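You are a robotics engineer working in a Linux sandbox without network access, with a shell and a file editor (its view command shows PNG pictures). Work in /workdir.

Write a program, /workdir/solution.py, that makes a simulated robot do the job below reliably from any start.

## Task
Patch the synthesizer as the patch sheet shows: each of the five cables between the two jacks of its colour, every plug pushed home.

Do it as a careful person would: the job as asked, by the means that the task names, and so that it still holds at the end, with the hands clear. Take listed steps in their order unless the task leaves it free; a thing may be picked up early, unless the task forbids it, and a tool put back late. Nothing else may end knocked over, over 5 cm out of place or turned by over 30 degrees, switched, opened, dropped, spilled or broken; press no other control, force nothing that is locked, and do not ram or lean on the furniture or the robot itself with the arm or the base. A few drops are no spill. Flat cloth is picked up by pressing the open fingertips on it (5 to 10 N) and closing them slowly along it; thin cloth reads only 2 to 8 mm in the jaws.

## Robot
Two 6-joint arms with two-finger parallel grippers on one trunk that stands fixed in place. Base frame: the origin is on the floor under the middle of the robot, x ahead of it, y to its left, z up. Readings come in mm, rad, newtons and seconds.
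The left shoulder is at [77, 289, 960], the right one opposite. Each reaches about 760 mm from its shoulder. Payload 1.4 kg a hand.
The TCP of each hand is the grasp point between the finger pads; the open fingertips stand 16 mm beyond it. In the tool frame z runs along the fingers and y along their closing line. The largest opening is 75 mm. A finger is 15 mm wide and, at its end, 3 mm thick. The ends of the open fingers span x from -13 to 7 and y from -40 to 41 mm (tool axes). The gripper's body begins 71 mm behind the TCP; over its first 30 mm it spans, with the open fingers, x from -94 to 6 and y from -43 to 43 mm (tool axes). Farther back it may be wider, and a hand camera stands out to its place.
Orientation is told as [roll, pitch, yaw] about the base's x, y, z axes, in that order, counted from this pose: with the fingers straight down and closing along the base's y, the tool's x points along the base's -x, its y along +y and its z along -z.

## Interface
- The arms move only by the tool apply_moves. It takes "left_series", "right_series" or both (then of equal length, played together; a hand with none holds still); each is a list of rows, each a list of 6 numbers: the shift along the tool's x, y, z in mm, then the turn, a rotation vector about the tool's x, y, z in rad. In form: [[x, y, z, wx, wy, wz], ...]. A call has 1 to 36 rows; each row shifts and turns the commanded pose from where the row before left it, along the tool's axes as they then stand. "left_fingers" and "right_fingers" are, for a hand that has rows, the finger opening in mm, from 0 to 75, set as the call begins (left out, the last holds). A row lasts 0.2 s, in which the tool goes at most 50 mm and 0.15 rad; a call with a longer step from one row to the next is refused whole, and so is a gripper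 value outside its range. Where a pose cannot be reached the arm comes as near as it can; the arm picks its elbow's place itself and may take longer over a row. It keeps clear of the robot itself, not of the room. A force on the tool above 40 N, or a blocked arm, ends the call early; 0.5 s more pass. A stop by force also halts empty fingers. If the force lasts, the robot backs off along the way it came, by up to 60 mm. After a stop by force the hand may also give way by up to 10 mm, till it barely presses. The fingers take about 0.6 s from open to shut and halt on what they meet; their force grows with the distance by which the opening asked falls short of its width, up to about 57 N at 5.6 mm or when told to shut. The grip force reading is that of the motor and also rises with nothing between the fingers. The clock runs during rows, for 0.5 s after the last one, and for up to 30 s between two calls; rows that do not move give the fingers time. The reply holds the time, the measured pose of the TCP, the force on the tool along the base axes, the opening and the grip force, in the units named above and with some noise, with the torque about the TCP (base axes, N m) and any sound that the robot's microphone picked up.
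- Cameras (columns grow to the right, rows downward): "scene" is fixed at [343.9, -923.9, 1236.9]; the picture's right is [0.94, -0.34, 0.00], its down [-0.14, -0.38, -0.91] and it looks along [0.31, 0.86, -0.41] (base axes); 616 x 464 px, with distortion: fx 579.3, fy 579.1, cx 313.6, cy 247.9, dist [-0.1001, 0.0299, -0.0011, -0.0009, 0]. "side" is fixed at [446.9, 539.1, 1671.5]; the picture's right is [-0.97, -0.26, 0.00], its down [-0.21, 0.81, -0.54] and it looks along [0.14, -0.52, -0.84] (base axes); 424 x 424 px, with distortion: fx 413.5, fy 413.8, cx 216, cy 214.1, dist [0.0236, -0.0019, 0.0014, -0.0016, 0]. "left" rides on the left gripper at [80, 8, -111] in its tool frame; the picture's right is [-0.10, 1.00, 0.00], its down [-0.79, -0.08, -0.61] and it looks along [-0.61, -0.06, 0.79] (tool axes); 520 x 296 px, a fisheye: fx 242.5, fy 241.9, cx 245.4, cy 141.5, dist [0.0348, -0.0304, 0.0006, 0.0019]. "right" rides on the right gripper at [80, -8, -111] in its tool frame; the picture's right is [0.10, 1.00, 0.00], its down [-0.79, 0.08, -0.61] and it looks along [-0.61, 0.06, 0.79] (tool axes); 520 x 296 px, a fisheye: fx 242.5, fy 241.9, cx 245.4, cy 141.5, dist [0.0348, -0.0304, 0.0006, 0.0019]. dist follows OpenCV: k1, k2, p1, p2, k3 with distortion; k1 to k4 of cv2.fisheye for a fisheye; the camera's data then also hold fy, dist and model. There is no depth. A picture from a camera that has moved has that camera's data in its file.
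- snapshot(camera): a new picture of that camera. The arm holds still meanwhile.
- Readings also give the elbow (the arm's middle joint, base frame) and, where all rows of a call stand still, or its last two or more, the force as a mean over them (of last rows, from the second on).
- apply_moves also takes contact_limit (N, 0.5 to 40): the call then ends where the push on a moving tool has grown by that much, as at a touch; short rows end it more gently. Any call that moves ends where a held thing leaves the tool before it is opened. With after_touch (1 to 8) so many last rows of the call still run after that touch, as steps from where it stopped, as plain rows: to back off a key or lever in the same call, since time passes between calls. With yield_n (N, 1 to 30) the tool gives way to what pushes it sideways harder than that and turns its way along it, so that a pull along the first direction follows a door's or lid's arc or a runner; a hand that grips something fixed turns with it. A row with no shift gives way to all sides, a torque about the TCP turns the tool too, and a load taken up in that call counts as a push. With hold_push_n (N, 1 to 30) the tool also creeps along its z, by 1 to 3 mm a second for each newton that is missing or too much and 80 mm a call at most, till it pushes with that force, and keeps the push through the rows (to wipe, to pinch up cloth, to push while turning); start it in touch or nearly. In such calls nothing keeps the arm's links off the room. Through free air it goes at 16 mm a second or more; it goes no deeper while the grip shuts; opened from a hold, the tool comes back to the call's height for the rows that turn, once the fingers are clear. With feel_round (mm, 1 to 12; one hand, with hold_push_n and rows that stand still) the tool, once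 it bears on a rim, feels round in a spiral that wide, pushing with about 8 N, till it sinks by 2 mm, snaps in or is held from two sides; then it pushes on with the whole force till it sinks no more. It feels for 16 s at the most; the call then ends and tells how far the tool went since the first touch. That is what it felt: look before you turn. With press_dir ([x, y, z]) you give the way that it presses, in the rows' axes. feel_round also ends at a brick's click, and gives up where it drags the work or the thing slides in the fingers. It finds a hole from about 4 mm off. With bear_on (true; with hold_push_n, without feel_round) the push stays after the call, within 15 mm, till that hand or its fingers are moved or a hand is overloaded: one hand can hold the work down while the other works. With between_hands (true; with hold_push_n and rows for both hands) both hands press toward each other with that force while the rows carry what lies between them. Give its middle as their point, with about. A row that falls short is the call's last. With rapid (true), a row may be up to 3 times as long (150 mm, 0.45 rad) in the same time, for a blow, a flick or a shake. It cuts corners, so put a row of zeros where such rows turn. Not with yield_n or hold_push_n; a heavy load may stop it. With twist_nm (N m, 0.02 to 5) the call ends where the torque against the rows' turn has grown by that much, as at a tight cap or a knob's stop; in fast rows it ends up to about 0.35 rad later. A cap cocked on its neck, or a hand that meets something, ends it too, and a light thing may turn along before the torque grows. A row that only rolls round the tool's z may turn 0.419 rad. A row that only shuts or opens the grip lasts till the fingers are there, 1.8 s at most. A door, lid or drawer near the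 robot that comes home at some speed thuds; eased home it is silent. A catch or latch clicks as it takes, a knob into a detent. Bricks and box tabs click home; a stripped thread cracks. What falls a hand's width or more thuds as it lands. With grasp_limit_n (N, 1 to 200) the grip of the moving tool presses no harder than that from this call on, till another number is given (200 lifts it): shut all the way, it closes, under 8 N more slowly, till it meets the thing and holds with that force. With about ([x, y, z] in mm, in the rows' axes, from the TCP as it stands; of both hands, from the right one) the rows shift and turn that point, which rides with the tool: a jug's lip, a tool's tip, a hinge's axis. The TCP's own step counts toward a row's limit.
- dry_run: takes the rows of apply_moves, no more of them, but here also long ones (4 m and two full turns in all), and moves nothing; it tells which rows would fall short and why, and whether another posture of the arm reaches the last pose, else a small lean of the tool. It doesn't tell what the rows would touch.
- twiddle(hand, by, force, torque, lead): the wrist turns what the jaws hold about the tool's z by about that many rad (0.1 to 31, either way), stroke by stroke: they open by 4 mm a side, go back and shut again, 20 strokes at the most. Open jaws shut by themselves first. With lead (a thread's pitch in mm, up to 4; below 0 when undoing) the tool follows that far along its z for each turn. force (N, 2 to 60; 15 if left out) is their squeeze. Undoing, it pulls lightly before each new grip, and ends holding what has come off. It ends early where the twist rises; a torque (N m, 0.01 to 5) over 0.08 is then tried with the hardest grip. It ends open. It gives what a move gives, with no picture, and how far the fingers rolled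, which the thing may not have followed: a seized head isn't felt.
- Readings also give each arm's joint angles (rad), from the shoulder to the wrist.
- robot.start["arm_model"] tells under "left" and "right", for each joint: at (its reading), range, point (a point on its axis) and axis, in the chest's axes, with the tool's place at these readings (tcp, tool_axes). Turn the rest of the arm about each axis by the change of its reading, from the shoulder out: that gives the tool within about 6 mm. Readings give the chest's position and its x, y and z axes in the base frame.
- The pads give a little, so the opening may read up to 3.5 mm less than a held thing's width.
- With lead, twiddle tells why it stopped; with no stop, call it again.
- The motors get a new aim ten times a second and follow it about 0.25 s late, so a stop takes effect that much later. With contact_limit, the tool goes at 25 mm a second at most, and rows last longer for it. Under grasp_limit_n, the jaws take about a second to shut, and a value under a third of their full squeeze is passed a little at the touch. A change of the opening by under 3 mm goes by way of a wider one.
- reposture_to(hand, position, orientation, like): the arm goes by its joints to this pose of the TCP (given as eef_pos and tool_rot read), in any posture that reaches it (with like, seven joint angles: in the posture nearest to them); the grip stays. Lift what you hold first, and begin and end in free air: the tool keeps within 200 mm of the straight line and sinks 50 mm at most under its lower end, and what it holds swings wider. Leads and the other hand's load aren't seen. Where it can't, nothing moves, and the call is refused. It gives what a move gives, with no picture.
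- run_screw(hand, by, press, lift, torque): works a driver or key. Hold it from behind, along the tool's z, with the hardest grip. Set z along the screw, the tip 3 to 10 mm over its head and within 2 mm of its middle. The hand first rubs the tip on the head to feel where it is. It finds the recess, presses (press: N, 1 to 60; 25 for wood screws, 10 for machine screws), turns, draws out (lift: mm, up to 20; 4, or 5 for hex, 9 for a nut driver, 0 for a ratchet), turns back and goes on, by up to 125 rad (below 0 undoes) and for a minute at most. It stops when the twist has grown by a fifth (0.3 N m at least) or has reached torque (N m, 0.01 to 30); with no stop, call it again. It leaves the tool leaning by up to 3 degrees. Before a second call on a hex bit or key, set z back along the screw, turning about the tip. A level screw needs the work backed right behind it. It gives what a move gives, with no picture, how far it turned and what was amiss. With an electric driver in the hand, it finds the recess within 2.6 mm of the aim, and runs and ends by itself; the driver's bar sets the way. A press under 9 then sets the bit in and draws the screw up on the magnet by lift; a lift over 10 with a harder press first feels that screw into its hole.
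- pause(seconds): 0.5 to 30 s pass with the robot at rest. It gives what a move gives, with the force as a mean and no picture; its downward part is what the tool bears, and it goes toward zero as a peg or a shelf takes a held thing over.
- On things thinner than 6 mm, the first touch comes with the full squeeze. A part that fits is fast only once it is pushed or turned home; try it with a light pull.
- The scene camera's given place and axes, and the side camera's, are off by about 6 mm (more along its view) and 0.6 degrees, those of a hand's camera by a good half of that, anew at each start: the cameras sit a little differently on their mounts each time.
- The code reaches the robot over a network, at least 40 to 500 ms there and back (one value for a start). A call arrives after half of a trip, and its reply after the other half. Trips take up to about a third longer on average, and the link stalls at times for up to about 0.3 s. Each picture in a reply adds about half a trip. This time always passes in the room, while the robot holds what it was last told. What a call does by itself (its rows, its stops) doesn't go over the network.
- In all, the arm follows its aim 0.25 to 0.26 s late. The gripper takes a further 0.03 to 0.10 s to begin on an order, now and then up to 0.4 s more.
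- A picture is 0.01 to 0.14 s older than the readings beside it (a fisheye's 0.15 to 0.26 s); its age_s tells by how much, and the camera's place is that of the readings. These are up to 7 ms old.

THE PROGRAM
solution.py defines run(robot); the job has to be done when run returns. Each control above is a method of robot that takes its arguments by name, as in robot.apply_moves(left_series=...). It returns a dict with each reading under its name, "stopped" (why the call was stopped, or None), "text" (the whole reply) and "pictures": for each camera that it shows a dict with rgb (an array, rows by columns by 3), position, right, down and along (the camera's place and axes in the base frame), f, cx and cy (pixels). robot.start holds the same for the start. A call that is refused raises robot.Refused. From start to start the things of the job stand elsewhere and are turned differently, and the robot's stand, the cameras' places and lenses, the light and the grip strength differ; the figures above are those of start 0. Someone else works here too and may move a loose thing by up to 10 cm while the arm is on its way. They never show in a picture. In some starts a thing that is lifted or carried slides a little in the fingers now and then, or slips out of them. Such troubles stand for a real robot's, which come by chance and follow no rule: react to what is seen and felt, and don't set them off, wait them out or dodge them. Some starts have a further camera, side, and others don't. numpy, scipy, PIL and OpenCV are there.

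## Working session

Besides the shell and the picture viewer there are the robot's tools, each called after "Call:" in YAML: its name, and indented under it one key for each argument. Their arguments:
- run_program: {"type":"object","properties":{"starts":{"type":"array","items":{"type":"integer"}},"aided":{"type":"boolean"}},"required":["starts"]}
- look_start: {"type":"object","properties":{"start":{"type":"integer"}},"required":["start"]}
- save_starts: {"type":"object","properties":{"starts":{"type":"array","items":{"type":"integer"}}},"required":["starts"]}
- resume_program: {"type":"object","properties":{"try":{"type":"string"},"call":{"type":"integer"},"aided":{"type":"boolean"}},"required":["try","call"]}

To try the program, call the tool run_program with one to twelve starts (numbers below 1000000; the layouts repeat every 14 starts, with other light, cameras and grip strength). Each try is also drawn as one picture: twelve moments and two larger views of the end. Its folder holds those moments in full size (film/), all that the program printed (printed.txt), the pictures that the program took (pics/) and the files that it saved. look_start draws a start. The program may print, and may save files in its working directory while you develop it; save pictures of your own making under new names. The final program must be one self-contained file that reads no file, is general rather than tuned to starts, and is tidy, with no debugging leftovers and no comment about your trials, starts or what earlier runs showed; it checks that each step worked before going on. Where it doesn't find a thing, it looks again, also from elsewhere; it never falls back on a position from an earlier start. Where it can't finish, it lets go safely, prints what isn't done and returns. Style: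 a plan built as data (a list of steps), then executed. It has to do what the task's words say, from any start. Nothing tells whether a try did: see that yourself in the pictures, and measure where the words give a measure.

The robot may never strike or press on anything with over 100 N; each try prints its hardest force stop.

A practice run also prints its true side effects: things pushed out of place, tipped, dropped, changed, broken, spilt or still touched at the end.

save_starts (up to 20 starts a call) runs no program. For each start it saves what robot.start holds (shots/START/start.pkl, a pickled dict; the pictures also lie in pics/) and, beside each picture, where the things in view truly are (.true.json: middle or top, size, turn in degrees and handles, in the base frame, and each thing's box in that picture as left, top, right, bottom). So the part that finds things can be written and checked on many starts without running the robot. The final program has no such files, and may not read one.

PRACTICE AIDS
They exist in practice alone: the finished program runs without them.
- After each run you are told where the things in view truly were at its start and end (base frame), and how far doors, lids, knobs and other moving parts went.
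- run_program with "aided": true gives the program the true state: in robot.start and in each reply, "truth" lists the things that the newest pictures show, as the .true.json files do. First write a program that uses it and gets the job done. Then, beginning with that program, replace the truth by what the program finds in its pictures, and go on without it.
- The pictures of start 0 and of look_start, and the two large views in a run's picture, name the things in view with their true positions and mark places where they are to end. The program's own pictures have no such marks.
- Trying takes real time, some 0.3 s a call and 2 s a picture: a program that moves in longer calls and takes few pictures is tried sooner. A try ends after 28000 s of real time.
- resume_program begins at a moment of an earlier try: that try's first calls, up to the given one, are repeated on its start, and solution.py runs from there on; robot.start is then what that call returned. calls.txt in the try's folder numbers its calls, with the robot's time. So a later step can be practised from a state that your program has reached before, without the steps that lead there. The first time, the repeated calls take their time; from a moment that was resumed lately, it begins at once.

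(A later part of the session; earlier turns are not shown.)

Call:
run_program:
  starts: [5004,5005,5006,5007,5008,5009,5010,5011,5012,5013,5014,5015]

```text
start 5004: the program ran to its end; ended at 1200 s after 710 calls; force stops 0; side effects: none; picture: runs/030_start5004/film.png
truly, at the start (base frame, mm): red patch cable middle [578.0, 249.0, 746.0]; red patch plug middle [469.0, 269.0, 750.0], turned -89.0 degrees; red patch plug middle [470.0, 225.0, 750.0], turned -89.0 degrees; yellow patch cable middle [580.0, 154.0, 746.0]; yellow patch plug middle [470.0, 174.0, 750.0], turned -89.0 degrees; yellow patch plug middle [471.0, 130.0, 750.0], turned -89.0 degrees; green patch cable middle [589.0, -325.0, 746.0]; green patch plug middle [479.0, -306.0, 750.0], turned -89.0 degrees; green patch plug middle [480.0, -350.0, 750.0], turned -89.0 degrees; blue patch cable middle [590.0, -421.0, 746.0]; blue patch plug middle [481.0, -401.0, 750.0], turned -89.0 degrees; blue patch plug middle [482.0, -445.0, 750.0], turned -89.0 degrees; purple patch cable middle [715.0, -55.0, 746.0]; purple patch plug middle [695.0, -164.0, 750.0], turned 1.0 degrees; purple patch plug middle [739.0, -163.0, 750.0], turned 1.0 degrees; desk synthesizer middle [530.0, -87.0, 777.0], turned -89.0 degrees
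truly, at the end (base frame, mm): red patch cable middle [524.0, 10.0, 880.0]; red patch plug middle [482.0, -64.0, 806.0], turned -124.0 degrees; red patch plug middle [526.0, -15.0, 806.0], turned -98.0 degrees; yellow patch cable middle [530.0, 59.0, 899.0]; yellow patch plug middle [480.0, 32.0, 806.0], turned -149.0 degrees; yellow patch plug middle [525.0, 33.0, 806.0], turned -98.0 degrees; green patch cable middle [525.0, -179.0, 881.0]; green patch plug middle [529.0, -159.0, 806.0], turned -76.0 degrees; green patch plug middle [482.0, -112.0, 806.0], turned -59.0 degrees; blue patch cable middle [558.0, -163.0, 863.0]; blue patch plug middle [483.0, -160.0, 806.0], turned -79.0 degrees; blue patch plug middle [528.0, -111.0, 806.0], turned -65.0 degrees; purple patch cable middle [553.0, -141.0, 871.0]; purple patch plug middle [484.0, -208.0, 806.0], turned -95.0 degrees; purple patch plug middle [527.0, -63.0, 806.0], turned -55.0 degrees
a purple plug into IN jack 6: the plug has slipped
a purple plug into IN jack 6: the plug does not stand in its jack
a purple plug into IN jack 6: the plug's body is not in the jaws (they read 0.0 mm)
All plugs are home.

start 5005: the program ran to its end; ended at 1285 s after 686 calls; force stops 0; side effects: none; picture: runs/030_start5005/film.png
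truly, at the start (base frame, mm): red patch cable middle [579.0, 285.0, 746.0]; red patch plug middle [470.0, 307.0, 750.0], turned -90.0 degrees; red patch plug middle [470.0, 263.0, 750.0], turned -90.0 degrees; yellow patch cable middle [579.0, 190.0, 746.0]; yellow patch plug middle [470.0, 212.0, 750.0], turned -90.0 degrees; yellow patch plug middle [470.0, 168.0, 750.0], turned -90.0 degrees; green patch cable middle [579.0, -290.0, 746.0]; green patch plug middle [470.0, -268.0, 750.0], turned -90.0 degrees; green patch plug middle [470.0, -312.0, 750.0], turned -90.0 degrees; blue patch cable middle [579.0, -385.0, 746.0]; blue patch plug middle [470.0, -363.0, 750.0], turned -90.0 degrees; blue patch plug middle [470.0, -407.0, 750.0], turned -90.0 degrees; purple patch cable middle [710.0, -21.0, 746.0]; purple patch plug middle [688.0, -130.0, 750.0], turned 0.0 degrees; purple patch plug middle [732.0, -130.0, 750.0], turned 0.0 degrees; desk synthesizer middle [525.0, -50.0, 777.0], turned -90.0 degrees
truly, at the end (base frame, mm): red patch cable middle [508.0, 11.0, 909.0]; red patch plug middle [476.0, -26.0, 806.0], turned -85.0 degrees; red patch plug middle [522.0, 22.0, 806.0], turned -84.0 degrees; yellow patch cable middle [538.0, 119.0, 865.0]; yellow patch plug middle [477.0, 70.0, 806.0], turned -149.0 degrees; yellow patch plug middle [523.0, 70.0, 806.0], turned -85.0 degrees; green patch cable middle [504.0, -147.0, 885.0]; green patch plug middle [522.0, -122.0, 806.0], turned -83.0 degrees; green patch plug middle [476.0, -74.0, 806.0], turned -78.0 degrees; blue patch cable middle [544.0, -129.0, 876.0]; blue patch plug middle [476.0, -122.0, 806.0], turned -97.0 degrees; blue patch plug middle [522.0, -74.0, 806.0], turned -57.0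 degrees; purple patch cable middle [537.0, -114.0, 878.0]; purple patch plug middle [476.0, -170.0, 806.0], turned -88.0 degrees; purple patch plug middle [522.0, -26.0, 806.0], turned -62.0 degrees
All plugs are home.

start 5006: the program ran to its end; ended at 2304 s after 1172 calls; force stops 0; side effects: none; picture: runs/030_start5006/film.png
truly, at the start (base frame, mm): red patch cable middle [737.0, 301.0, 746.0]; red patch plug middle [675.0, 393.0, 750.0], turned -134.0 degrees; red patch plug middle [644.0, 361.0, 750.0], turned -134.0 degrees; yellow patch cable middle [671.0, 233.0, 746.0]; yellow patch plug middle [608.0, 325.0, 750.0], turned -134.0 degrees; yellow patch plug middle [578.0, 293.0, 750.0], turned -134.0 degrees; green patch cable middle [337.0, -111.0, 746.0]; green patch plug middle [274.0, -20.0, 750.0], turned -134.0 degrees; green patch plug middle [244.0, -51.0, 750.0], turned -134.0 degrees; blue patch cable middle [271.0, -179.0, 746.0]; blue patch plug middle [208.0, -88.0, 750.0], turned -134.0 degrees; blue patch plug middle [177.0, -119.0, 750.0], turned -134.0 degrees; purple patch cable middle [618.0, -10.0, 746.0]; purple patch plug middle [527.0, -72.0, 750.0], turned -44.0 degrees; purple patch plug middle [558.0, -103.0, 750.0], turned -44.0 degrees; desk synthesizer middle [465.0, 99.0, 777.0], turned -134.0 degrees
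truly, at the end (base frame, mm): red patch cable middle [493.0, 172.0, 831.0]; red patch plug middle [448.0, 149.0, 806.0], turned 41.0 degrees; red patch plug middle [515.0, 151.0, 806.0], turned 20.0 degrees; yellow patch cable middle [589.0, 216.0, 875.0]; yellow patch plug middle [515.0, 218.0, 806.0], turned 168.0 degrees; yellow patch plug middle [548.0, 186.0, 808.0], turned -129.0 degrees; green patch cable middle [438.0, 69.0, 904.0]; green patch plug middle [414.0, 48.0, 806.0], turned -123.0 degrees; green patch plug middle [415.0, 114.0, 806.0], turned -79.0 degrees; blue patch cable middle [473.0, 78.0, 831.0]; blue patch plug middle [381.0, 80.0, 806.0], turned -118.0 degrees; blue patch plug middle [447.0, 82.0, 806.0], turned -100.0 degrees; purple patch cable middle [453.0, 52.0, 833.0]; purple patch plug middle [481.0, 117.0, 806.0], turned 70.0 degrees; purple patch plug middle [348.0, 46.0, 806.0], turned 34.0 degrees; orange band t-shirt middle [441.0, -472.0, 771.0], its own corners (two of the hem, then the upper outer ends) [[496.0, -528.0, 737.0], [438.0, -484.0, 737.0], [473.0, -373.0, 736.0], [421.0, -569.0, 736.0]], the middle of its top edge [392.0, -404.0, 740.0], 19% lying open
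a red plug into IN jack 3: the plug sits too badly in the hand
All plugs are home.

start 5007: the program ran to its end; ended at 1361 s after 772 calls; force stops 2, the hardest at 40 N; side effects: none; picture: runs/030_start5007/film.png
truly, at the start (base frame, mm): red patch cable middle [577.0, 288.0, 746.0]; red patch plug middle [468.0, 309.0, 750.0], turned -89.0 degrees; red patch plug middle [469.0, 265.0, 750.0], turned -89.0 degrees; yellow patch cable middle [579.0, 193.0, 746.0]; yellow patch plug middle [469.0, 213.0, 750.0], turned -89.0 degrees; yellow patch plug middle [470.0, 170.0, 750.0], turned -89.0 degrees; green patch cable middle [585.0, -286.0, 746.0]; green patch plug middle [476.0, -266.0, 750.0], turned -89.0 degrees; green patch plug middle [477.0, -310.0, 750.0], turned -89.0 degrees; blue patch cable middle [587.0, -382.0, 746.0]; blue patch plug middle [478.0, -361.0, 750.0], turned -89.0 degrees; blue patch plug middle [478.0, -405.0, 750.0], turned -89.0 degrees; purple patch cable middle [713.0, -16.0, 746.0]; purple patch plug middle [692.0, -125.0, 750.0], turned 1.0 degrees; purple patch plug middle [736.0, -125.0, 750.0], turned 1.0 degrees; desk synthesizer middle [528.0, -48.0, 777.0], turned -89.0 degrees
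truly, at the end (base frame, mm): red patch cable middle [521.0, 33.0, 898.0]; red patch plug middle [480.0, -24.0, 806.0], turned -101.0 degrees; red patch plug middle [525.0, 24.0, 806.0], turned -89.0 degrees; yellow patch cable middle [515.0, 64.0, 909.0]; yellow patch plug middle [479.0, 72.0, 806.0], turned -164.0 degrees; yellow patch plug middle [525.0, 72.0, 806.0], turned -95.0 degrees; green patch cable middle [512.0, -154.0, 863.0]; green patch plug middle [527.0, -120.0, 806.0], turned -87.0 degrees; green patch plug middle [481.0, -73.0, 806.0], turned -56.0 degrees; blue patch cable middle [550.0, -129.0, 875.0]; blue patch plug middle [482.0, -120.0, 806.0], turned -95.0 degrees; blue patch plug middle [527.0, -72.0, 806.0], turned -66.0 degrees; purple patch cable middle [484.0, -94.0, 855.0]; purple patch plug middle [482.0, -168.0, 806.0], turned 51.0 degrees; purple patch plug middle [526.0, -24.0, 806.0], turned 6.0 degrees
a purple plug into OUT jack 3: the right arm was stopped: stopped in row 1 (right hand): the force on the tool passed its limit at 40 N (the readings are from after the stop); the commanded pose is now the measured one
a purple plug into OUT jack 3: the right arm was stopped: stopped in row 1 (right hand): the force on the tool passed its limit at 40 N (the readings are from after the stop); the commanded pose is now the measured one
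All plugs are home.

start 5008: the program ran to its end; ended at 1800 s after 926 calls; force stops 2, the hardest at 40 N; side effects: none; picture: runs/030_start5008/film.png
truly, at the start (base frame, mm): red patch cable middle [562.0, 393.0, 746.0]; red patch plug middle [452.0, 409.0, 750.0], turned -87.0 degrees; red patch plug middle [455.0, 365.0, 750.0], turned -87.0 degrees; yellow patch cable middle [568.0, 299.0, 746.0]; yellow patch plug middle [458.0, 314.0, 750.0], turned -87.0 degrees; yellow patch plug middle [460.0, 270.0, 750.0], turned -87.0 degrees; green patch cable middle [595.0, -180.0, 746.0]; green patch plug middle [485.0, -165.0, 750.0], turned -87.0 degrees; green patch plug middle [488.0, -209.0, 750.0], turned -87.0 degrees; blue patch cable middle [600.0, -275.0, 746.0]; blue patch plug middle [491.0, -260.0, 750.0], turned -87.0 degrees; blue patch plug middle [493.0, -304.0, 750.0], turned -87.0 degrees; purple patch cable middle [711.0, 95.0, 746.0]; purple patch plug middle [695.0, -14.0, 750.0], turned 3.0 degrees; purple patch plug middle [739.0, -12.0, 750.0], turned 3.0 degrees; desk synthesizer middle [528.0, 56.0, 777.0], turned -87.0 degrees
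truly, at the end (base frame, mm): red patch cable middle [546.0, 103.0, 840.0]; red patch plug middle [474.0, 119.0, 806.0], turned -115.0 degrees; red patch plug middle [518.0, 168.0, 806.0], turned -82.0 degrees; yellow patch cable middle [525.0, 283.0, 842.0]; yellow patch plug middle [470.0, 215.0, 807.0], turned -136.0 degrees; yellow patch plug middle [516.0, 216.0, 807.0], turned -88.0 degrees; green patch cable middle [512.0, -9.0, 863.0]; green patch plug middle [525.0, 25.0, 806.0], turned -98.0 degrees; green patch plug middle [477.0, 70.0, 806.0], turned -33.0 degrees; blue patch cable middle [552.0, 19.0, 868.0]; blue patch plug middle [479.0, 23.0, 806.0], turned -82.0 degrees; blue patch plug middle [523.0, 73.0, 806.0], turned -53.0 degrees; purple patch cable middle [468.0, 66.0, 824.0]; purple patch plug middle [481.0, -25.0, 806.0], turned 9.0 degrees; purple patch plug middle [521.0, 121.0, 806.0], turned 24.0 degrees
a purple plug into OUT jack 3: the right arm was stopped: stopped in row 1 (right hand): the force on the tool passed its limit at 40 N (the readings are from after the stop); the commanded pose is now the measured one
a purple plug into OUT jack 3: the plug's body is not in the jaws (they read 17.8 mm)
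a purple plug into OUT jack 3: the right arm was stopped: stopped in row 1 (right hand): the force on the tool passed its limit at 40 N (the readings are from after the stop); the commanded pose is now the measured one
a red plug into OUT jack 2: something holds the left arm back
All plugs are home.

start 5009: the program ran to its end; ended at 1279 s after 732 calls; force stops 0; side effects: none; picture: runs/030_start5009/film.png
truly, at the start (base frame, mm): red patch cable middle [579.0, 185.0, 746.0]; red patch plug middle [470.0, 207.0, 750.0], turned -90.0 degrees; red patch plug middle [470.0, 163.0, 750.0], turned -90.0 degrees; yellow patch cable middle [579.0, 90.0, 746.0]; yellow patch plug middle [470.0, 112.0, 750.0], turned -90.0 degrees; yellow patch plug middle [470.0, 68.0, 750.0], turned -90.0 degrees; green patch cable middle [579.0, -390.0, 746.0]; green patch plug middle [470.0, -368.0, 750.0], turned -90.0 degrees; green patch plug middle [470.0, -412.0, 750.0], turned -90.0 degrees; blue patch cable middle [579.0, -485.0, 746.0]; blue patch plug middle [470.0, -463.0, 750.0], turned -90.0 degrees; blue patch plug middle [470.0, -507.0, 750.0], turned -90.0 degrees; purple patch cable middle [710.0, -121.0, 746.0]; purple patch plug middle [688.0, -230.0, 750.0], turned 0.0 degrees; purple patch plug middle [732.0, -230.0, 750.0], turned 0.0 degrees
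truly, at the end (base frame, mm): red patch cable middle [508.0, -91.0, 909.0]; red patch plug middle [477.0, -126.0, 806.0], turned -81.0 degrees; red patch plug middle [523.0, -78.0, 806.0], turned -87.0 degrees; yellow patch cable middle [536.0, 18.0, 873.0]; yellow patch plug middle [477.0, -30.0, 806.0], turned -135.0 degrees; yellow patch plug middle [523.0, -30.0, 806.0], turned -83.0 degrees; green patch cable middle [509.0, -231.0, 900.0]; green patch plug middle [523.0, -222.0, 806.0], turned -106.0 degrees; green patch plug middle [477.0, -174.0, 806.0], turned -80.0 degrees; blue patch cable middle [532.0, -235.0, 886.0]; blue patch plug middle [477.0, -222.0, 806.0], turned -95.0 degrees; blue patch plug middle [523.0, -174.0, 806.0], turned -65.0 degrees; purple patch cable middle [494.0, -203.0, 829.0]; purple patch plug middle [523.0, -126.0, 806.0], turned -167.0 degrees; purple patch plug middle [477.0, -270.0, 806.0], turned -25.0 degrees; desk synthesizer middle [525.0, -150.0, 777.0], turned -90.0 degrees
All plugs are home.

start 5010: the program ran to its end; ended at 3634 s after 1603 calls; force stops 0; side effects: patch purple a on the floor; patch purple b on the floor; picture: runs/030_start5010/film.png
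truly, at the start (base frame, mm): red patch cable middle [269.0, 182.0, 746.0]; red patch plug middle [176.0, 121.0, 750.0], turned -45.0 degrees; red patch plug middle [207.0, 90.0, 750.0], turned -45.0 degrees; yellow patch cable middle [336.0, 115.0, 746.0]; yellow patch plug middle [244.0, 54.0, 750.0], turned -45.0 degrees; yellow patch plug middle [275.0, 23.0, 750.0], turned -45.0 degrees; green patch cable middle [675.0, -224.0, 746.0]; green patch plug middle [583.0, -286.0, 750.0], turned -45.0 degrees; green patch plug middle [614.0, -317.0, 750.0], turned -45.0 degrees; blue patch cable middle [742.0, -291.0, 746.0]; blue patch plug middle [650.0, -353.0, 750.0], turned -45.0 degrees; blue patch plug middle [681.0, -384.0, 750.0], turned -45.0 degrees; purple patch cable middle [578.0, 59.0, 746.0]; purple patch plug middle [639.0, -34.0, 750.0], turned 45.0 degrees; purple patch plug middle [671.0, -3.0, 750.0], turned 45.0 degrees; desk synthesizer middle [468.0, -93.0, 777.0], turned -45.0 degrees
truly, at the end (base frame, mm): red patch cable middle [361.0, -90.0, 772.0]; red patch plug middle [307.0, -156.0, 628.0], turned -25.0 degrees; red patch plug middle [417.0, -41.0, 806.0], turned -23.0 degrees; yellow patch cable middle [364.0, 38.0, 822.0]; yellow patch plug middle [351.0, -40.0, 806.0], turned -105.0 degrees; yellow patch plug middle [383.0, -7.0, 806.0], turned -44.0 degrees; green patch cable middle [524.0, -188.0, 864.0]; green patch plug middle [519.0, -143.0, 806.0], turned -59.0 degrees; green patch plug middle [453.0, -142.0, 806.0], turned -12.0 degrees; blue patch cable middle [543.0, -133.0, 871.0]; blue patch plug middle [486.0, -175.0, 806.0], turned -34.0 degrees; blue patch plug middle [485.0, -109.0, 806.0], turned -29.0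 degrees; purple patch cable middle [589.0, -431.0, 10.0]; purple patch plug middle [531.0, -466.0, 8.0], turned 30.0 degrees; purple patch plug middle [476.0, -387.0, 6.0], turned 90.0 degrees; teal band t-shirt middle [448.0, 478.0, 771.0], its own corners (two of the hem, then the upper outer ends) [[391.0, 423.0, 737.0], [435.0, 481.0, 737.0], [546.0, 447.0, 736.0], [350.0, 499.0, 736.0]], the middle of its top edge [515.0, 528.0, 740.0], 19% lying open
a purple plug into OUT jack 3: no hand gets at a purple plug
a purple plug into OUT jack 3: no hand gets at a purple plug
a red plug into OUT jack 2: the other hand does not get hold of the pin
a red plug into OUT jack 2: the plug does not go home
a red plug into OUT jack 2: the plug does not go home
a red plug into OUT jack 2: the plug does not go home
a purple plug into OUT jack 3: the plug is no longer where it was seen
Not done: a red plug into IN jack 3; a purple plug into OUT jack 3; a purple plug into IN jack 6

start 5011: the program ran to its end; ended at 1384 s after 739 calls; force stops 0; side effects: none; picture: runs/030_start5011/film.png
truly, at the start (base frame, mm): red patch cable middle [579.0, 285.0, 746.0]; red patch plug middle [470.0, 307.0, 750.0], turned -90.0 degrees; red patch plug middle [470.0, 263.0, 750.0], turned -90.0 degrees; yellow patch cable middle [579.0, 190.0, 746.0]; yellow patch plug middle [470.0, 212.0, 750.0], turned -90.0 degrees; yellow patch plug middle [470.0, 168.0, 750.0], turned -90.0 degrees; green patch cable middle [579.0, -290.0, 746.0]; green patch plug middle [470.0, -268.0, 750.0], turned -90.0 degrees; green patch plug middle [470.0, -312.0, 750.0], turned -90.0 degrees; blue patch cable middle [579.0, -385.0, 746.0]; blue patch plug middle [470.0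, -363.0, 750.0], turned -90.0 degrees; blue patch plug middle [470.0, -407.0, 750.0], turned -90.0 degrees; purple patch cable middle [710.0, -21.0, 746.0]; purple patch plug middle [688.0, -130.0, 750.0], turned 0.0 degrees; purple patch plug middle [732.0, -130.0, 750.0], turned 0.0 degrees; desk synthesizer middle [525.0, -50.0, 777.0], turned -90.0 degrees
truly, at the end (base frame, mm): red patch cable middle [514.0, 4.0, 908.0]; red patch plug middle [477.0, -26.0, 806.0], turned -98.0 degrees; red patch plug middle [523.0, 22.0, 806.0], turned -97.0 degrees; yellow patch cable middle [540.0, 118.0, 867.0]; yellow patch plug middle [477.0, 70.0, 806.0], turned -138.0 degrees; yellow patch plug middle [523.0, 70.0, 806.0], turned -95.0 degrees; green patch cable middle [507.0, -155.0, 866.0]; green patch plug middle [522.0, -122.0, 806.0], turned -84.0 degrees; green patch plug middle [476.0, -74.0, 806.0], turned -55.0 degrees; blue patch cable middle [541.0, -134.0, 878.0]; blue patch plug middle [476.0, -122.0, 806.0], turned -93.0 degrees; blue patch plug middle [522.0, -74.0, 806.0], turned -51.0 degrees; purple patch cable middle [521.0, -67.0, 833.0]; purple patch plug middle [476.0, -170.0, 806.0], turned -80.0 degrees; purple patch plug middle [522.0, -26.0, 806.0], turned -54.0 degrees
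All plugs are home.

start 5012: the program ran to its end; ended at 1404 s after 788 calls; force stops 0; side effects: none; picture: runs/030_start5012/film.png
truly, at the start (base frame, mm): red patch cable middle [582.0, 330.0, 746.0]; red patch plug middle [473.0, 352.0, 750.0], turned -90.0 degrees; red patch plug middle [473.0, 308.0, 750.0], turned -90.0 degrees; yellow patch cable middle [582.0, 235.0, 746.0]; yellow patch plug middle [473.0, 257.0, 750.0], turned -90.0 degrees; yellow patch plug middle [473.0, 213.0, 750.0], turned -90.0 degrees; green patch cable middle [582.0, -245.0, 746.0]; green patch plug middle [473.0, -223.0, 750.0], turned -90.0 degrees; green patch plug middle [473.0, -267.0, 750.0], turned -90.0 degrees; blue patch cable middle [582.0, -340.0, 746.0]; blue patch plug middle [473.0, -318.0, 750.0], turned -90.0 degrees; blue patch plug middle [473.0, -362.0, 750.0], turned -90.0 degrees; purple patch cable middle [713.0, 24.0, 746.0]; purple patch plug middle [691.0, -85.0, 750.0], turned 0.0 degrees; purple patch plug middle [735.0, -85.0, 750.0], turned 0.0 degrees; desk synthesizer middle [528.0, -5.0, 777.0], turned -90.0 degrees
truly, at the end (base frame, mm): red patch cable middle [517.0, 99.0, 861.0]; red patch plug middle [480.0, 19.0, 806.0], turned -129.0 degrees; red patch plug middle [526.0, 67.0, 806.0], turned -79.0 degrees; yellow patch cable middle [534.0, 166.0, 871.0]; yellow patch plug middle [480.0, 115.0, 806.0], turned -158.0 degrees; yellow patch plug middle [526.0, 115.0, 806.0], turned -83.0 degrees; green patch cable middle [512.0, -110.0, 865.0]; green patch plug middle [526.0, -77.0, 806.0], turned -86.0 degrees; green patch plug middle [480.0, -30.0, 806.0], turned -47.0 degrees; blue patch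 cable middle [547.0, -88.0, 875.0]; blue patch plug middle [480.0, -77.0, 806.0], turned -90.0 degrees; blue patch plug middle [526.0, -29.0, 806.0], turned -74.0 degrees; purple patch cable middle [477.0, -53.0, 856.0]; purple patch plug middle [526.0, 19.0, 806.0], turned 170.0 degrees; purple patch plug middle [480.0, -125.0, 806.0], turned -114.0 degrees
All plugs are home.

start 5013: the program ran to its end; ended at 1261 s after 606 calls; force stops 0; side effects: none; picture: runs/030_start5013/film.png
truly, at the start (base frame, mm): red patch cable middle [579.0, 285.0, 746.0]; red patch plug middle [470.0, 307.0, 750.0], turned -90.0 degrees; red patch plug middle [470.0, 263.0, 750.0], turned -90.0 degrees; yellow patch cable middle [579.0, 190.0, 746.0]; yellow patch plug middle [470.0, 212.0, 750.0], turned -90.0 degrees; yellow patch plug middle [470.0, 168.0, 750.0], turned -90.0 degrees; green patch cable middle [579.0, -290.0, 746.0]; green patch plug middle [470.0, -268.0, 750.0], turned -90.0 degrees; green patch plug middle [470.0, -312.0, 750.0], turned -90.0 degrees; blue patch cable middle [579.0, -385.0, 746.0]; blue patch plug middle [470.0, -363.0, 750.0], turned -90.0 degrees; blue patch plug middle [470.0, -407.0, 750.0], turned -90.0 degrees; purple patch cable middle [710.0, -21.0, 746.0]; purple patch plug middle [688.0, -130.0, 750.0], turned 0.0 degrees; purple patch plug middle [732.0, -130.0, 750.0], turned 0.0 degrees; desk synthesizer middle [525.0, -50.0, 777.0], turned -90.0 degrees
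truly, at the end (base frame, mm): red patch cable middle [509.0, 12.0, 908.0]; red patch plug middle [477.0, -26.0, 806.0], turned -87.0 degrees; red patch plug middle [523.0, 22.0, 806.0], turned -84.0 degrees; yellow patch cable middle [542.0, 118.0, 857.0]; yellow patch plug middle [477.0, 70.0, 806.0], turned -151.0 degrees; yellow patch plug middle [523.0, 70.0, 806.0], turned -83.0 degrees; green patch cable middle [505.0, -149.0, 880.0]; green patch plug middle [523.0, -122.0, 806.0], turned -85.0 degrees; green patch plug middle [477.0, -74.0, 806.0], turned -49.0 degrees; blue patch cable middle [543.0, -131.0, 877.0]; blue patch plug middle [477.0, -122.0, 806.0], turned -91.0 degrees; blue patch plug middle [523.0, -74.0, 806.0], turned -52.0 degrees; purple patch cable middle [540.0, -115.0, 875.0]; purple patch plug middle [477.0, -170.0, 806.0], turned -66.0 degrees; purple patch plug middle [523.0, -26.0, 806.0], turned -37.0 degrees
All plugs are home.

start 5014: the program ran to its end; ended at 1122 s after 661 calls; force stops 0; side effects: none; picture: runs/030_start5014/film.png
truly, at the start (base frame, mm): red patch cable middle [579.0, 285.0, 746.0]; red patch plug middle [470.0, 307.0, 750.0], turned -90.0 degrees; red patch plug middle [470.0, 263.0, 750.0], turned -90.0 degrees; yellow patch cable middle [579.0, 190.0, 746.0]; yellow patch plug middle [470.0, 212.0, 750.0], turned -90.0 degrees; yellow patch plug middle [470.0, 168.0, 750.0], turned -90.0 degrees; green patch cable middle [579.0, -290.0, 746.0]; green patch plug middle [470.0, -268.0, 750.0], turned -90.0 degrees; green patch plug middle [470.0, -312.0, 750.0], turned -90.0 degrees; blue patch cable middle [579.0, -385.0, 746.0]; blue patch plug middle [470.0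, -363.0, 750.0], turned -90.0 degrees; blue patch plug middle [470.0, -407.0, 750.0], turned -90.0 degrees; purple patch cable middle [710.0, -21.0, 746.0]; purple patch plug middle [688.0, -130.0, 750.0], turned 0.0 degrees; purple patch plug middle [732.0, -130.0, 750.0], turned 0.0 degrees; desk synthesizer middle [525.0, -50.0, 777.0], turned -90.0 degrees
truly, at the end (base frame, mm): red patch cable middle [510.0, 6.0, 909.0]; red patch plug middle [476.0, -26.0, 806.0], turned -91.0 degrees; red patch plug middle [523.0, 22.0, 806.0], turned -92.0 degrees; yellow patch cable middle [540.0, 117.0, 865.0]; yellow patch plug middle [477.0, 70.0, 806.0], turned -153.0 degrees; yellow patch plug middle [523.0, 70.0, 806.0], turned -97.0 degrees; green patch cable middle [518.0, -105.0, 907.0]; green patch plug middle [523.0, -122.0, 806.0], turned -81.0 degrees; green patch plug middle [477.0, -74.0, 806.0], turned -66.0 degrees; blue patch cable middle [532.0, -133.0, 887.0]; blue patch plug middle [477.0, -122.0, 806.0], turned -103.0 degrees; blue patch plug middle [522.0, -74.0, 806.0], turned -62.0 degrees; purple patch cable middle [548.0, -111.0, 842.0]; purple patch plug middle [477.0, -170.0, 806.0], turned -73.0 degrees; purple patch plug middle [523.0, -26.0, 806.0], turned -55.0 degrees
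All plugs are home.

start 5015: the program ran to its end; ended at 3733 s after 1766 calls; force stops 0; side effects: patch purple a on the floor; picture: runs/030_start5015/film.png
truly, at the start (base frame, mm): red patch cable middle [578.0, 291.0, 746.0]; red patch plug middle [469.0, 314.0, 750.0], turned -90.0 degrees; red patch plug middle [469.0, 270.0, 750.0], turned -90.0 degrees; yellow patch cable middle [578.0, 196.0, 746.0]; yellow patch plug middle [469.0, 219.0, 750.0], turned -90.0 degrees; yellow patch plug middle [469.0, 175.0, 750.0], turned -90.0 degrees; green patch cable middle [575.0, -283.0, 746.0]; green patch plug middle [466.0, -261.0, 750.0], turned -90.0 degrees; green patch plug middle [466.0, -305.0, 750.0], turned -90.0 degrees; blue patch cable middle [574.0, -379.0, 746.0]; blue patch plug middle [466.0, -356.0, 750.0], turned -90.0 degrees; blue patch plug middle [466.0, -400.0, 750.0], turned -90.0 degrees; purple patch cable middle [708.0, -16.0, 746.0]; purple patch plug middle [685.0, -125.0, 750.0], turned 0.0 degrees; purple patch plug middle [729.0, -125.0, 750.0], turned 0.0 degrees; desk synthesizer middle [522.0, -44.0, 777.0], turned -90.0 degrees
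truly, at the end (base frame, mm): red patch cable middle [565.0, 113.0, 788.0]; red patch plug middle [475.0, 231.0, 750.0], turned -134.0 degrees; red patch plug middle [521.0, 28.0, 806.0], turned -80.0 degrees; yellow patch cable middle [540.0, 127.0, 851.0]; yellow patch plug middle [475.0, 77.0, 806.0], turned -155.0 degrees; yellow patch plug middle [521.0, 76.0, 806.0], turned -84.0 degrees; green patch cable middle [503.0, -149.0, 863.0]; green patch plug middle [520.0, -116.0, 806.0], turned -86.0 degrees; green patch plug middle [474.0, -68.0, 806.0], turned -30.0 degrees; blue patch cable middle [542.0, -126.0, 875.0]; blue patch plug middle [474.0, -115.0, 806.0], turned -99.0 degrees; blue patch plug middle [520.0, -68.0, 806.0], turned -55.0 degrees; purple patch cable middle [129.0, 205.0, 27.0]; purple patch plug middle [139.0, 99.0, 6.0], turned 22.0 degrees; purple patch plug middle [161.0, 102.0, 52.0], turned 25.0 degrees
the purple cable out from behind the synthesizer: no loose purple plug is in sight
a green plug into IN jack 4: the plug's body is not in the jaws (they read 6.6 mm)
a purple plug into OUT jack 3: no hand gets at a purple plug
a yellow plug into IN jack 1: the plug is no longer where it was seen
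a purple plug into OUT jack 3: no loose purple plug is in sight
a purple plug into OUT jack 3: no hand gets at a purple plug
a purple plug into OUT jack 3: no loose purple plug is in sight
a purple plug into OUT jack 3: no loose purple plug is in sight
a purple plug into OUT jack 3: no loose purple plug is in sight
a purple plug into OUT jack 3: no loose purple plug is in sight
a purple plug into OUT jack 3: no loose purple plug is in sight
a purple plug into OUT jack 3: no loose purple plug is in sight
a purple plug into OUT jack 3: no hand gets at a purple plug
a purple plug into OUT jack 3: no loose purple plug is in sight
a purple plug into OUT jack 3: no loose purple plug is in sight
a purple plug into OUT jack 3: no loose purple plug is in sight
a purple plug into OUT jack 3: no loose purple plug is in sight
a purple plug into OUT jack 3: no loose purple plug is in sight
a purple plug into OUT jack 3: no hand gets at a purple plug
a purple plug into OUT jack 3: no loose purple plug is in sight
Not done: a red plug into IN jack 3; a purple plug into OUT jack 3; a purple plug into IN jack 6
```

```bash
cd /workdir && nproc && for s in 5004 5005 5006 5007 5008 5009 5010 5011 5012 5013 5014 5015; do echo $s $(stat -c '%y' runs/030_start$s/film.png | cut -c12-19) $(ls -tr runs/030_start$s/pics | head -1 | xargs -I{} stat -c '%y' runs/030_start$s/pics/{} | cut -c12-19) $(ls runs/030_start$s/pics/*.png | wc -l); done; ls runs/030_start5015; head -c 1500 runs/030_start5015/calls.txt
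```

```text
2
5004 00:00:00 00:00:00 115
5005 00:00:00 00:00:00 104
5006 00:00:00 00:00:00 191
5007 00:00:00 00:00:00 131
5008 00:00:00 00:00:00 147
5009 00:00:00 00:00:00 110
5010 00:00:00 00:00:00 220
5011 00:00:00 00:00:00 117
5012 00:00:00 00:00:00 125
5013 00:00:00 00:00:00 102
5014 00:00:00 00:00:00 106
5015 00:00:00 00:00:00 428
calls.txt
film
film.png
pics
printed.txt
solution.py
1 0.9 s reposture_to
2 1.9 s reposture_to
3 2.3 s snapshot
4 2.7 s snapshot
5 4.9 s dry_run
6 8.1 s apply_moves
7 8.4 s dry_run
8 12.9 s apply_moves
9 13.3 s snapshot
10 14.2 s dry_run
11 17.0 s apply_moves
12 17.3 s snapshot
13 18.4 s dry_run
14 20.5 s apply_moves
15 20.8 s snapshot
16 22.2 s dry_run
17 25.0 s apply_moves
18 25.3 s snapshot
19 26.7 s dry_run
20 29.5 s apply_moves
21 29.8 s snapshot
22 31.3 s dry_run
23 35.3 s apply_moves
24 35.7 s dry_run
25 39.6 s apply_moves
26 39.9 s snapshot
27 41.1 s dry_run
28 43.1 s apply_moves
29 43.4 s snapshot
30 44.7 s dry_run
31 47.5 s apply_moves
32 47.8 s snapshot
33 49.2 s dry_run
34 53.2 s apply_moves
35 53.5 s snapshot
36 54.9 s dry_run
37 57.5 s apply_moves
38 57.9 s snapshot
39 60.0 s dry_run
40 64.2 s apply_moves
41 64.5 s dry_run
42 68.3 s apply_moves
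43 68.7 s snapshot
44 69.8 s dry_run
45 72.0 s apply_moves
46 72.3 s snapshot
47 73.6 s dry_run
48 77.0 s apply_moves
49 77.4 s dry_run
50 81.2 s apply_moves
51 81.5 s snapshot
52 82.9 s dry_run
53 86.7 s apply_moves
54 87.1 s dry_run
55 91.7 s apply_moves
56 92.0 s snapshot
57 93.3 s dry_run
58 98.0 s apply_moves
59 98.3 s dry_run
60 101.3 s apply_moves
61 101.5 s snapshot
62 102.9 s dry_run
63 105.7 s apply_moves
64 106.0 s snapshot
65 114.5 s dry_run
66 117.2 s apply_moves
67 117.5 s snapshot
68 119.0 s dry_run
69 123.6 s apply_moves
70 123.9 s snapshot
71 129.8 s dry_run
72 133.6 s apply_moves
73 133.9 s dry_run
74 138.6 s apply_moves
75 138.9 s snapshot
76 140.5 s dry_
```

View /workdir/runs/030_start5015/film.png

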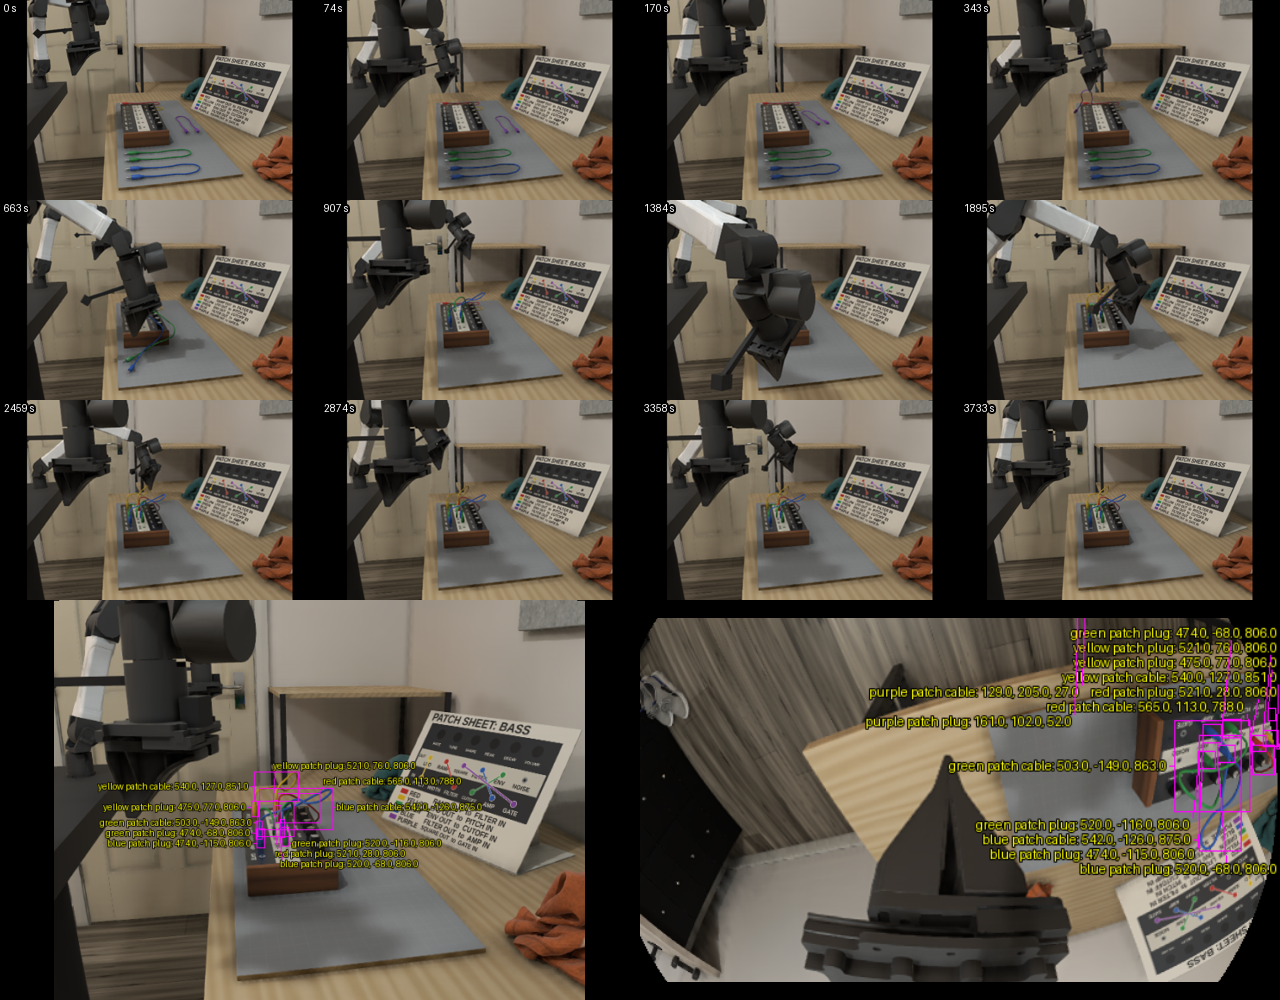

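View /workdir/runs/030_start5010/film.png

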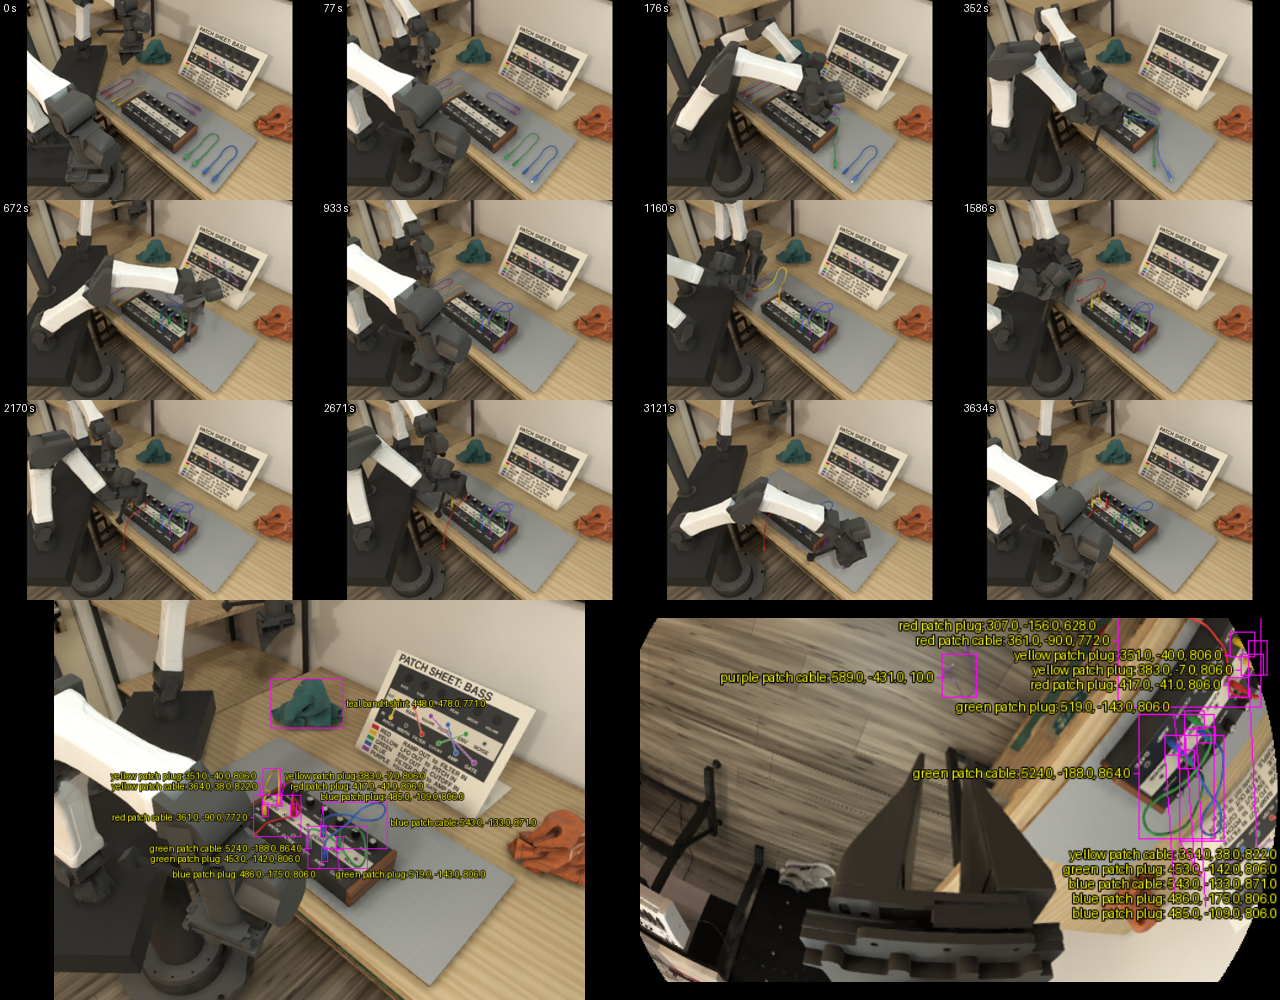

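```bash
cd /workdir && grep -n "def " src/g_work.py src/f_plan.py src/z_run.py | head -120; cat src/z_run.py
```

```text
src/g_work.py:25:def differs(eyes, spot, views):
src/g_work.py:34:    def __init__(self, robot):
src/g_work.py:52:    def look_at(self, spot, views):
src/g_work.py:57:        def worth(eyes, jacks):
src/g_work.py:66:    def sheet_views(self):
src/g_work.py:83:    def read_sheet(self, views):
src/g_work.py:90:    def survey(self):
src/g_work.py:105:    def locate(self, colour):
src/g_work.py:125:    def trace(self, colour, views):
src/g_work.py:137:    def anchor(self, colour):
src/g_work.py:141:    def litter(self, colours):
src/g_work.py:146:    def stages_for(self, colour, jack, plug):
src/g_work.py:152:    def lanes_for(self, colour, panel_too=False):
src/g_work.py:160:    def refit(self, grasp, colour):
src/g_work.py:169:        def prior(plug):
src/g_work.py:183:    def set_down(self, touch, force):
src/g_work.py:205:    def take(self, grasp, colour):
src/g_work.py:227:    def check_grip(self):
src/g_work.py:231:    def let_go(self, arm, opening, backoff):
src/g_work.py:240:    def carry(self, colour, place, target):
src/g_work.py:254:    def lay(self, lay, colour):
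src/g_work.py:262:    def take_pin(self, helper, pinch, back):
src/g_work.py:274:    def take_back(self, arm, plug, relay):
src/g_work.py:291:    def change_hold(self, relay, colour):
src/g_work.py:312:    def bring_along(self, haul, colour):
src/g_work.py:328:    def holds_cable(self, arm, colour):
src/g_work.py:337:    def lay_by_the_middle(self, pinch, lane, colour):
src/g_work.py:363:    def drag(self, path):
src/g_work.py:374:    def move_by_cable(self, colour, seating, views, panel_too):
src/g_work.py:391:    def lay_out(self, colour, seating, views, panel_too=False):
src/g_work.py:408:    def bring_out(self, colour, jack):
src/g_work.py:425:    def way_from(self, grasp, colour, jack, seating):
src/g_work.py:436:    def fetch(self, colour, jack):
src/g_work.py:474:    def watch(self, arm, spot, views):
src/g_work.py:476:        def worth(eyes, jacks):
src/g_work.py:485:    def fit_hold(self, colour, view, outlines, spread):
src/g_work.py:501:    def measure_hold(self, colour, shunned):
src/g_work.py:520:    def touching(self, tool, height):
src/g_work.py:524:    def sweep(self, mouth, cable, turn):
src/g_work.py:541:    def line_up(self, colour, mouth, outlines):
src/g_work.py:562:    def enter(self, mouth, trim):
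src/g_work.py:577:    def push(self, mouth, most, deepest=-np.inf):
src/g_work.py:582:        def depth():
src/g_work.py:585:        def at(height):
src/g_work.py:588:        def press(force):
src/g_work.py:602:    def close_on(self, arm, plug, held):
src/g_work.py:618:    def grip_anew(self, mouth):
src/g_work.py:632:    def push_home(self, mouth):
src/g_work.py:648:    def withdraw(self):
src/g_work.py:655:    def mend_hold(self, colour, jack):
src/g_work.py:663:    def drape_anew(self, colour, over, turn):
src/g_work.py:673:    def insert(self, colour, jack):
src/g_work.py:677:        def too_flat(seat):
src/g_work.py:716:    def gap_at(self, views, jack, colour):
src/g_work.py:720:        def prior(plug):
src/g_work.py:732:    def inspect(self, jack, views):
src/g_work.py:746:    def take_seated(self, jack, gap):
src/g_work.py:765:    def pull_out(self, jack):
src/g_work.py:780:    def seat_again(self, colour, jack):
src/g_work.py:794:    def unplug(self, colour, seating):
src/g_work.py:806:    def plug_in(self, colour, jack):
src/g_work.py:825:    def note_home(self, jack):
src/g_work.py:832:    def note_empty(self, jack):
src/g_work.py:837:    def review(self, closely=False):
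src/g_work.py:850:    def check_all(self, *_):
src/g_work.py:859:    def put_back(self, colour, jack):
src/g_work.py:871:    def bring_over_mat(self, colour):
src/g_work.py:886:    def recover(self, colour, jack, snagged):
src/g_work.py:904:    def lowered(self, arm):
src/g_work.py:914:    def free_hands(self):
src/f_plan.py:29:def cheapest(options, judge, most):
src/f_plan.py:46:def layings():
src/f_plan.py:52:def nearness(course, others):
src/f_plan.py:59:def plug_pose(tip, back, roll=0.):
src/f_plan.py:67:def in_hand(lean, bite=PLUG_RADIUS):
src/f_plan.py:78:def pin_hold(lean, turn):
src/f_plan.py:85:def swing(held, wanted):
src/f_plan.py:91:def hands_clash(hand, pose, opening, other_pose, other_opening):
src/f_plan.py:103:def lean_of(held):
src/f_plan.py:107:def bite_of(held):
src/f_plan.py:111:def squared(held):
src/f_plan.py:117:def fingertips(opening):
src/f_plan.py:121:def tips_at(point, axes):
src/f_plan.py:130:    def __init__(self, bench, arm, tool, opening, cost=0., height=0., away=UP):
src/f_plan.py:134:    def hover(self, height=40.):
src/f_plan.py:151:    def __init__(self, bench, arm, plug, lean, roll=0., skew=0., spare=0.):
src/f_plan.py:163:    def again(self, plug):
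src/f_plan.py:173:    def snagged(self, touch):
src/f_plan.py:180:    def room_for(self, touch, spare=3.):
src/f_plan.py:192:    def seat_for(self, arm, held, jack, turns=rad(np.arange(-82.5, 83, 7.5)), slants=(0,), shunned=()):
src/f_plan.py:206:    def seating_costs(self, jack):
src/f_plan.py:216:    def choose_grasp(self, plug, seating, clutter, failed, hands=HANDS):
src/f_plan.py:260:    def free_in_air(self, arm, pose):
src/f_plan.py:265:    def choose_relay(self, arm, held, seating, start, goal, anchor):
src/f_plan.py:289:        def judge(option):
src/f_plan.py:309:    def on_table(self, places):
src/f_plan.py:314:    def footing(self, middles, backs):
src/f_plan.py:324:    def laid(self, costs, middles, backs):
src/f_plan.py:330:    def stages(self, plug, goal, others, anchor):
src/f_plan.py:361:    def direct_take(self, plug, seating, skews):
src/f_plan.py:370:    def within_grasp(self, plug, hands):
src/f_plan.py:376:    def lay_as(self, arm, lean, plug, postures):
src/f_plan.py:386:    def choose_lay(self, arm, lean, seating, stages):
src/f_plan.py:388:        def judge(stage):
src/f_plan.py:404:    def lanes(self, goal, others, staying, panel_is_free):
src/f_plan.py:424:    def lane_plugs(self, lane, seating):
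src/f_plan.py:437:    def hemmed_in(self, plug):
src/f_plan.py:441:    def lies_behind(self, plug):
src/f_plan.py:444:    def hang_over(self, arm, held, like, points):
src/f_plan.py:457:    def choose_haul(self, arm, held, seating, lanes):
src/f_plan.py:459:        def judge(lane):
src/f_plan.py:476:    def pinch_at(self, arm, point, tangent):
src/f_plan.py:491:    def choose_pinch(self, points, tangents, off_middle, others):
src/f_plan.py:504:    def hooks(self, arm, point):
src/f_plan.py:514:    def choose_drag(self, points, off_middle, others):
src/f_plan.py:542:    def choose_lane(self, pinch, seating, lanes):
src/f_plan.py:546:        def judge(lane):
src/z_run.py:10:def prepare(bench):
src/z_run.py:24:def loose_side(bench, colour):
src/z_run.py:29:def cable_order(bench):


# ---------------------------------------------------------------- the plan

Step = namedtuple("Step", "text action colour jack")
MOST_TRIES, MOST_TO_BRING_OUT = 26, 8  # for each cable
MOST_TIME = 3600.  # seconds


def prepare(bench):
    """Find the synthesizer, calibrate both arms on it, see where the cables lie and read the sheet."""
    first_views = [bench.picture(name) for name in bench.fixed]
    bench.find_panel(first_views)
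    for view in first_views:
        bench.balance(view)
    for arm in bench.arms.values():
        bench.calibrate(arm)
    bench.settle_frames()
    bench.patch = bench.read_sheet(first_views + bench.survey())
    bench.behind = {colour for colour in bench.patch if all(map(bench.lies_behind, bench.lying[colour]))}
    bench.order = cable_order(bench)


def loose_side(bench, colour):
    """How far to the left of the panel's middle a cable's loose plugs lie."""
    return np.mean([bench.from_above(plug.middle)[1] for plug in bench.lying[colour]] or [0])


def cable_order(bench):
    """The cables on the side that those from behind will span, the inner one first; then those; then the rest."""
    side = np.sign(sum(jack_place(jack)[1] for colour in bench.behind for jack in bench.patch[colour]) or 1)
    beside = sorted(set(bench.patch) - bench.behind, key=lambda colour: abs(loose_side(bench, colour)))
    first = [colour for colour in beside if side * loose_side(bench, colour) > 0]
    return list(dict.fromkeys(first + sorted(bench.behind) + beside))


def make_plan(bench):
    """The steps that are left.

    Cables are brought out from behind the synthesizer while the panel is bare. Then it goes cable by cable, the
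    nearer jack first; but an IN jack waits for the OUT jack that it would bar. A look at all plugs comes last.
    """
    wanted, plan = {}, []
    for colour in bench.order:
        side = np.sign(loose_side(bench, colour))
        for jack in sorted(bench.patch[colour], key=lambda jack: -side * jack_place(jack)[1]):
            if jack not in bench.home:
                wanted[jack] = colour
        if colour in bench.behind:
            outer = max(bench.patch[colour], key=lambda jack: abs(jack_place(jack)[1]))
            plan.append(Step(f"the {colour} cable out from behind the synthesizer", bench.bring_out, colour, outer))
    while wanted:
        jack = next(jack for jack in wanted if jack[0] == "OUT" or ("OUT", jack[1]) not in wanted)
        colour = wanted.pop(jack)
        plan.append(Step(f"a {colour} plug into {jack[0]} jack {jack[1] + 1}", bench.plug_in, colour, jack))
    if plan or not bench.checked:
        plan.append(Step("a look at all plugs", bench.check_all, None, None))
    return plan


def postpone(bench, colour):
    """Let the next unfinished cable go first."""
    order = bench.order
    later = [other for other in order[order.index(colour) + 1:] if not bench.home.issuperset(bench.patch[other])]
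    if later:
        order.remove(colour)
        order.insert(order.index(later[0]) + 1, colour)


def attempt(bench, step):
    """Try a step once, and clear up if it fails. Tells whether it is done."""
    try:
        return step.action(step.colour, step.jack)
    except (Trouble, ArithmeticError, LookupError, ValueError, TypeError, AttributeError) as trouble:
        log("TROUBLE", trouble, "" if isinstance(trouble, Trouble) else __import__("traceback").format_exc())  # DEV
        print(f"{step.text}: {trouble}")
        bench.recover(step.colour, step.jack, isinstance(trouble, Snagged))
        bench.setbacks[step.colour] += 1
        if step.action == bench.plug_in and (isinstance(trouble, Blocked) or bench.setbacks[step.colour] % 5 == 0):
            postpone(bench, step.colour)
        return False


def carry_out(bench, plan, tries):
    """Do the steps in turn, till one is not done or undoes an earlier one."""
    for step in plan:
        checkpoint(bench, tries)  # DEV
        log("=========", step.text)  # DEV
        done = attempt(bench, step)
        tries[step.colour] += 1
        if tries[step.colour] >= MOST_TO_BRING_OUT:
            bench.behind.discard(step.colour)
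        if tries[step.colour] >= MOST_TRIES and step.colour in bench.order and not done:
            bench.order.remove(step.colour)
        if not bench.review() or not done:
            return


def work(bench, tries):
    while bench.ear.time < MOST_TIME and (plan := make_plan(bench)):
        carry_out(bench, plan, tries)


def run(robot):
    bench = Patcher(robot)
    try:
        prepare(bench)
        work(bench, Counter())
    except (Trouble, Lost) as trouble:
        print(trouble)
    if bench.panel:
        bench.free_hands()
    left = [f"a {colour} plug into {row} jack {column + 1}" for colour, jacks in bench.patch.items()
            for row, column in jacks if (row, column) not in bench.home]
    print("Not done: " + "; ".join(left or ["the whole patch"]) if left or not bench.patch else "All plugs are home.")
```

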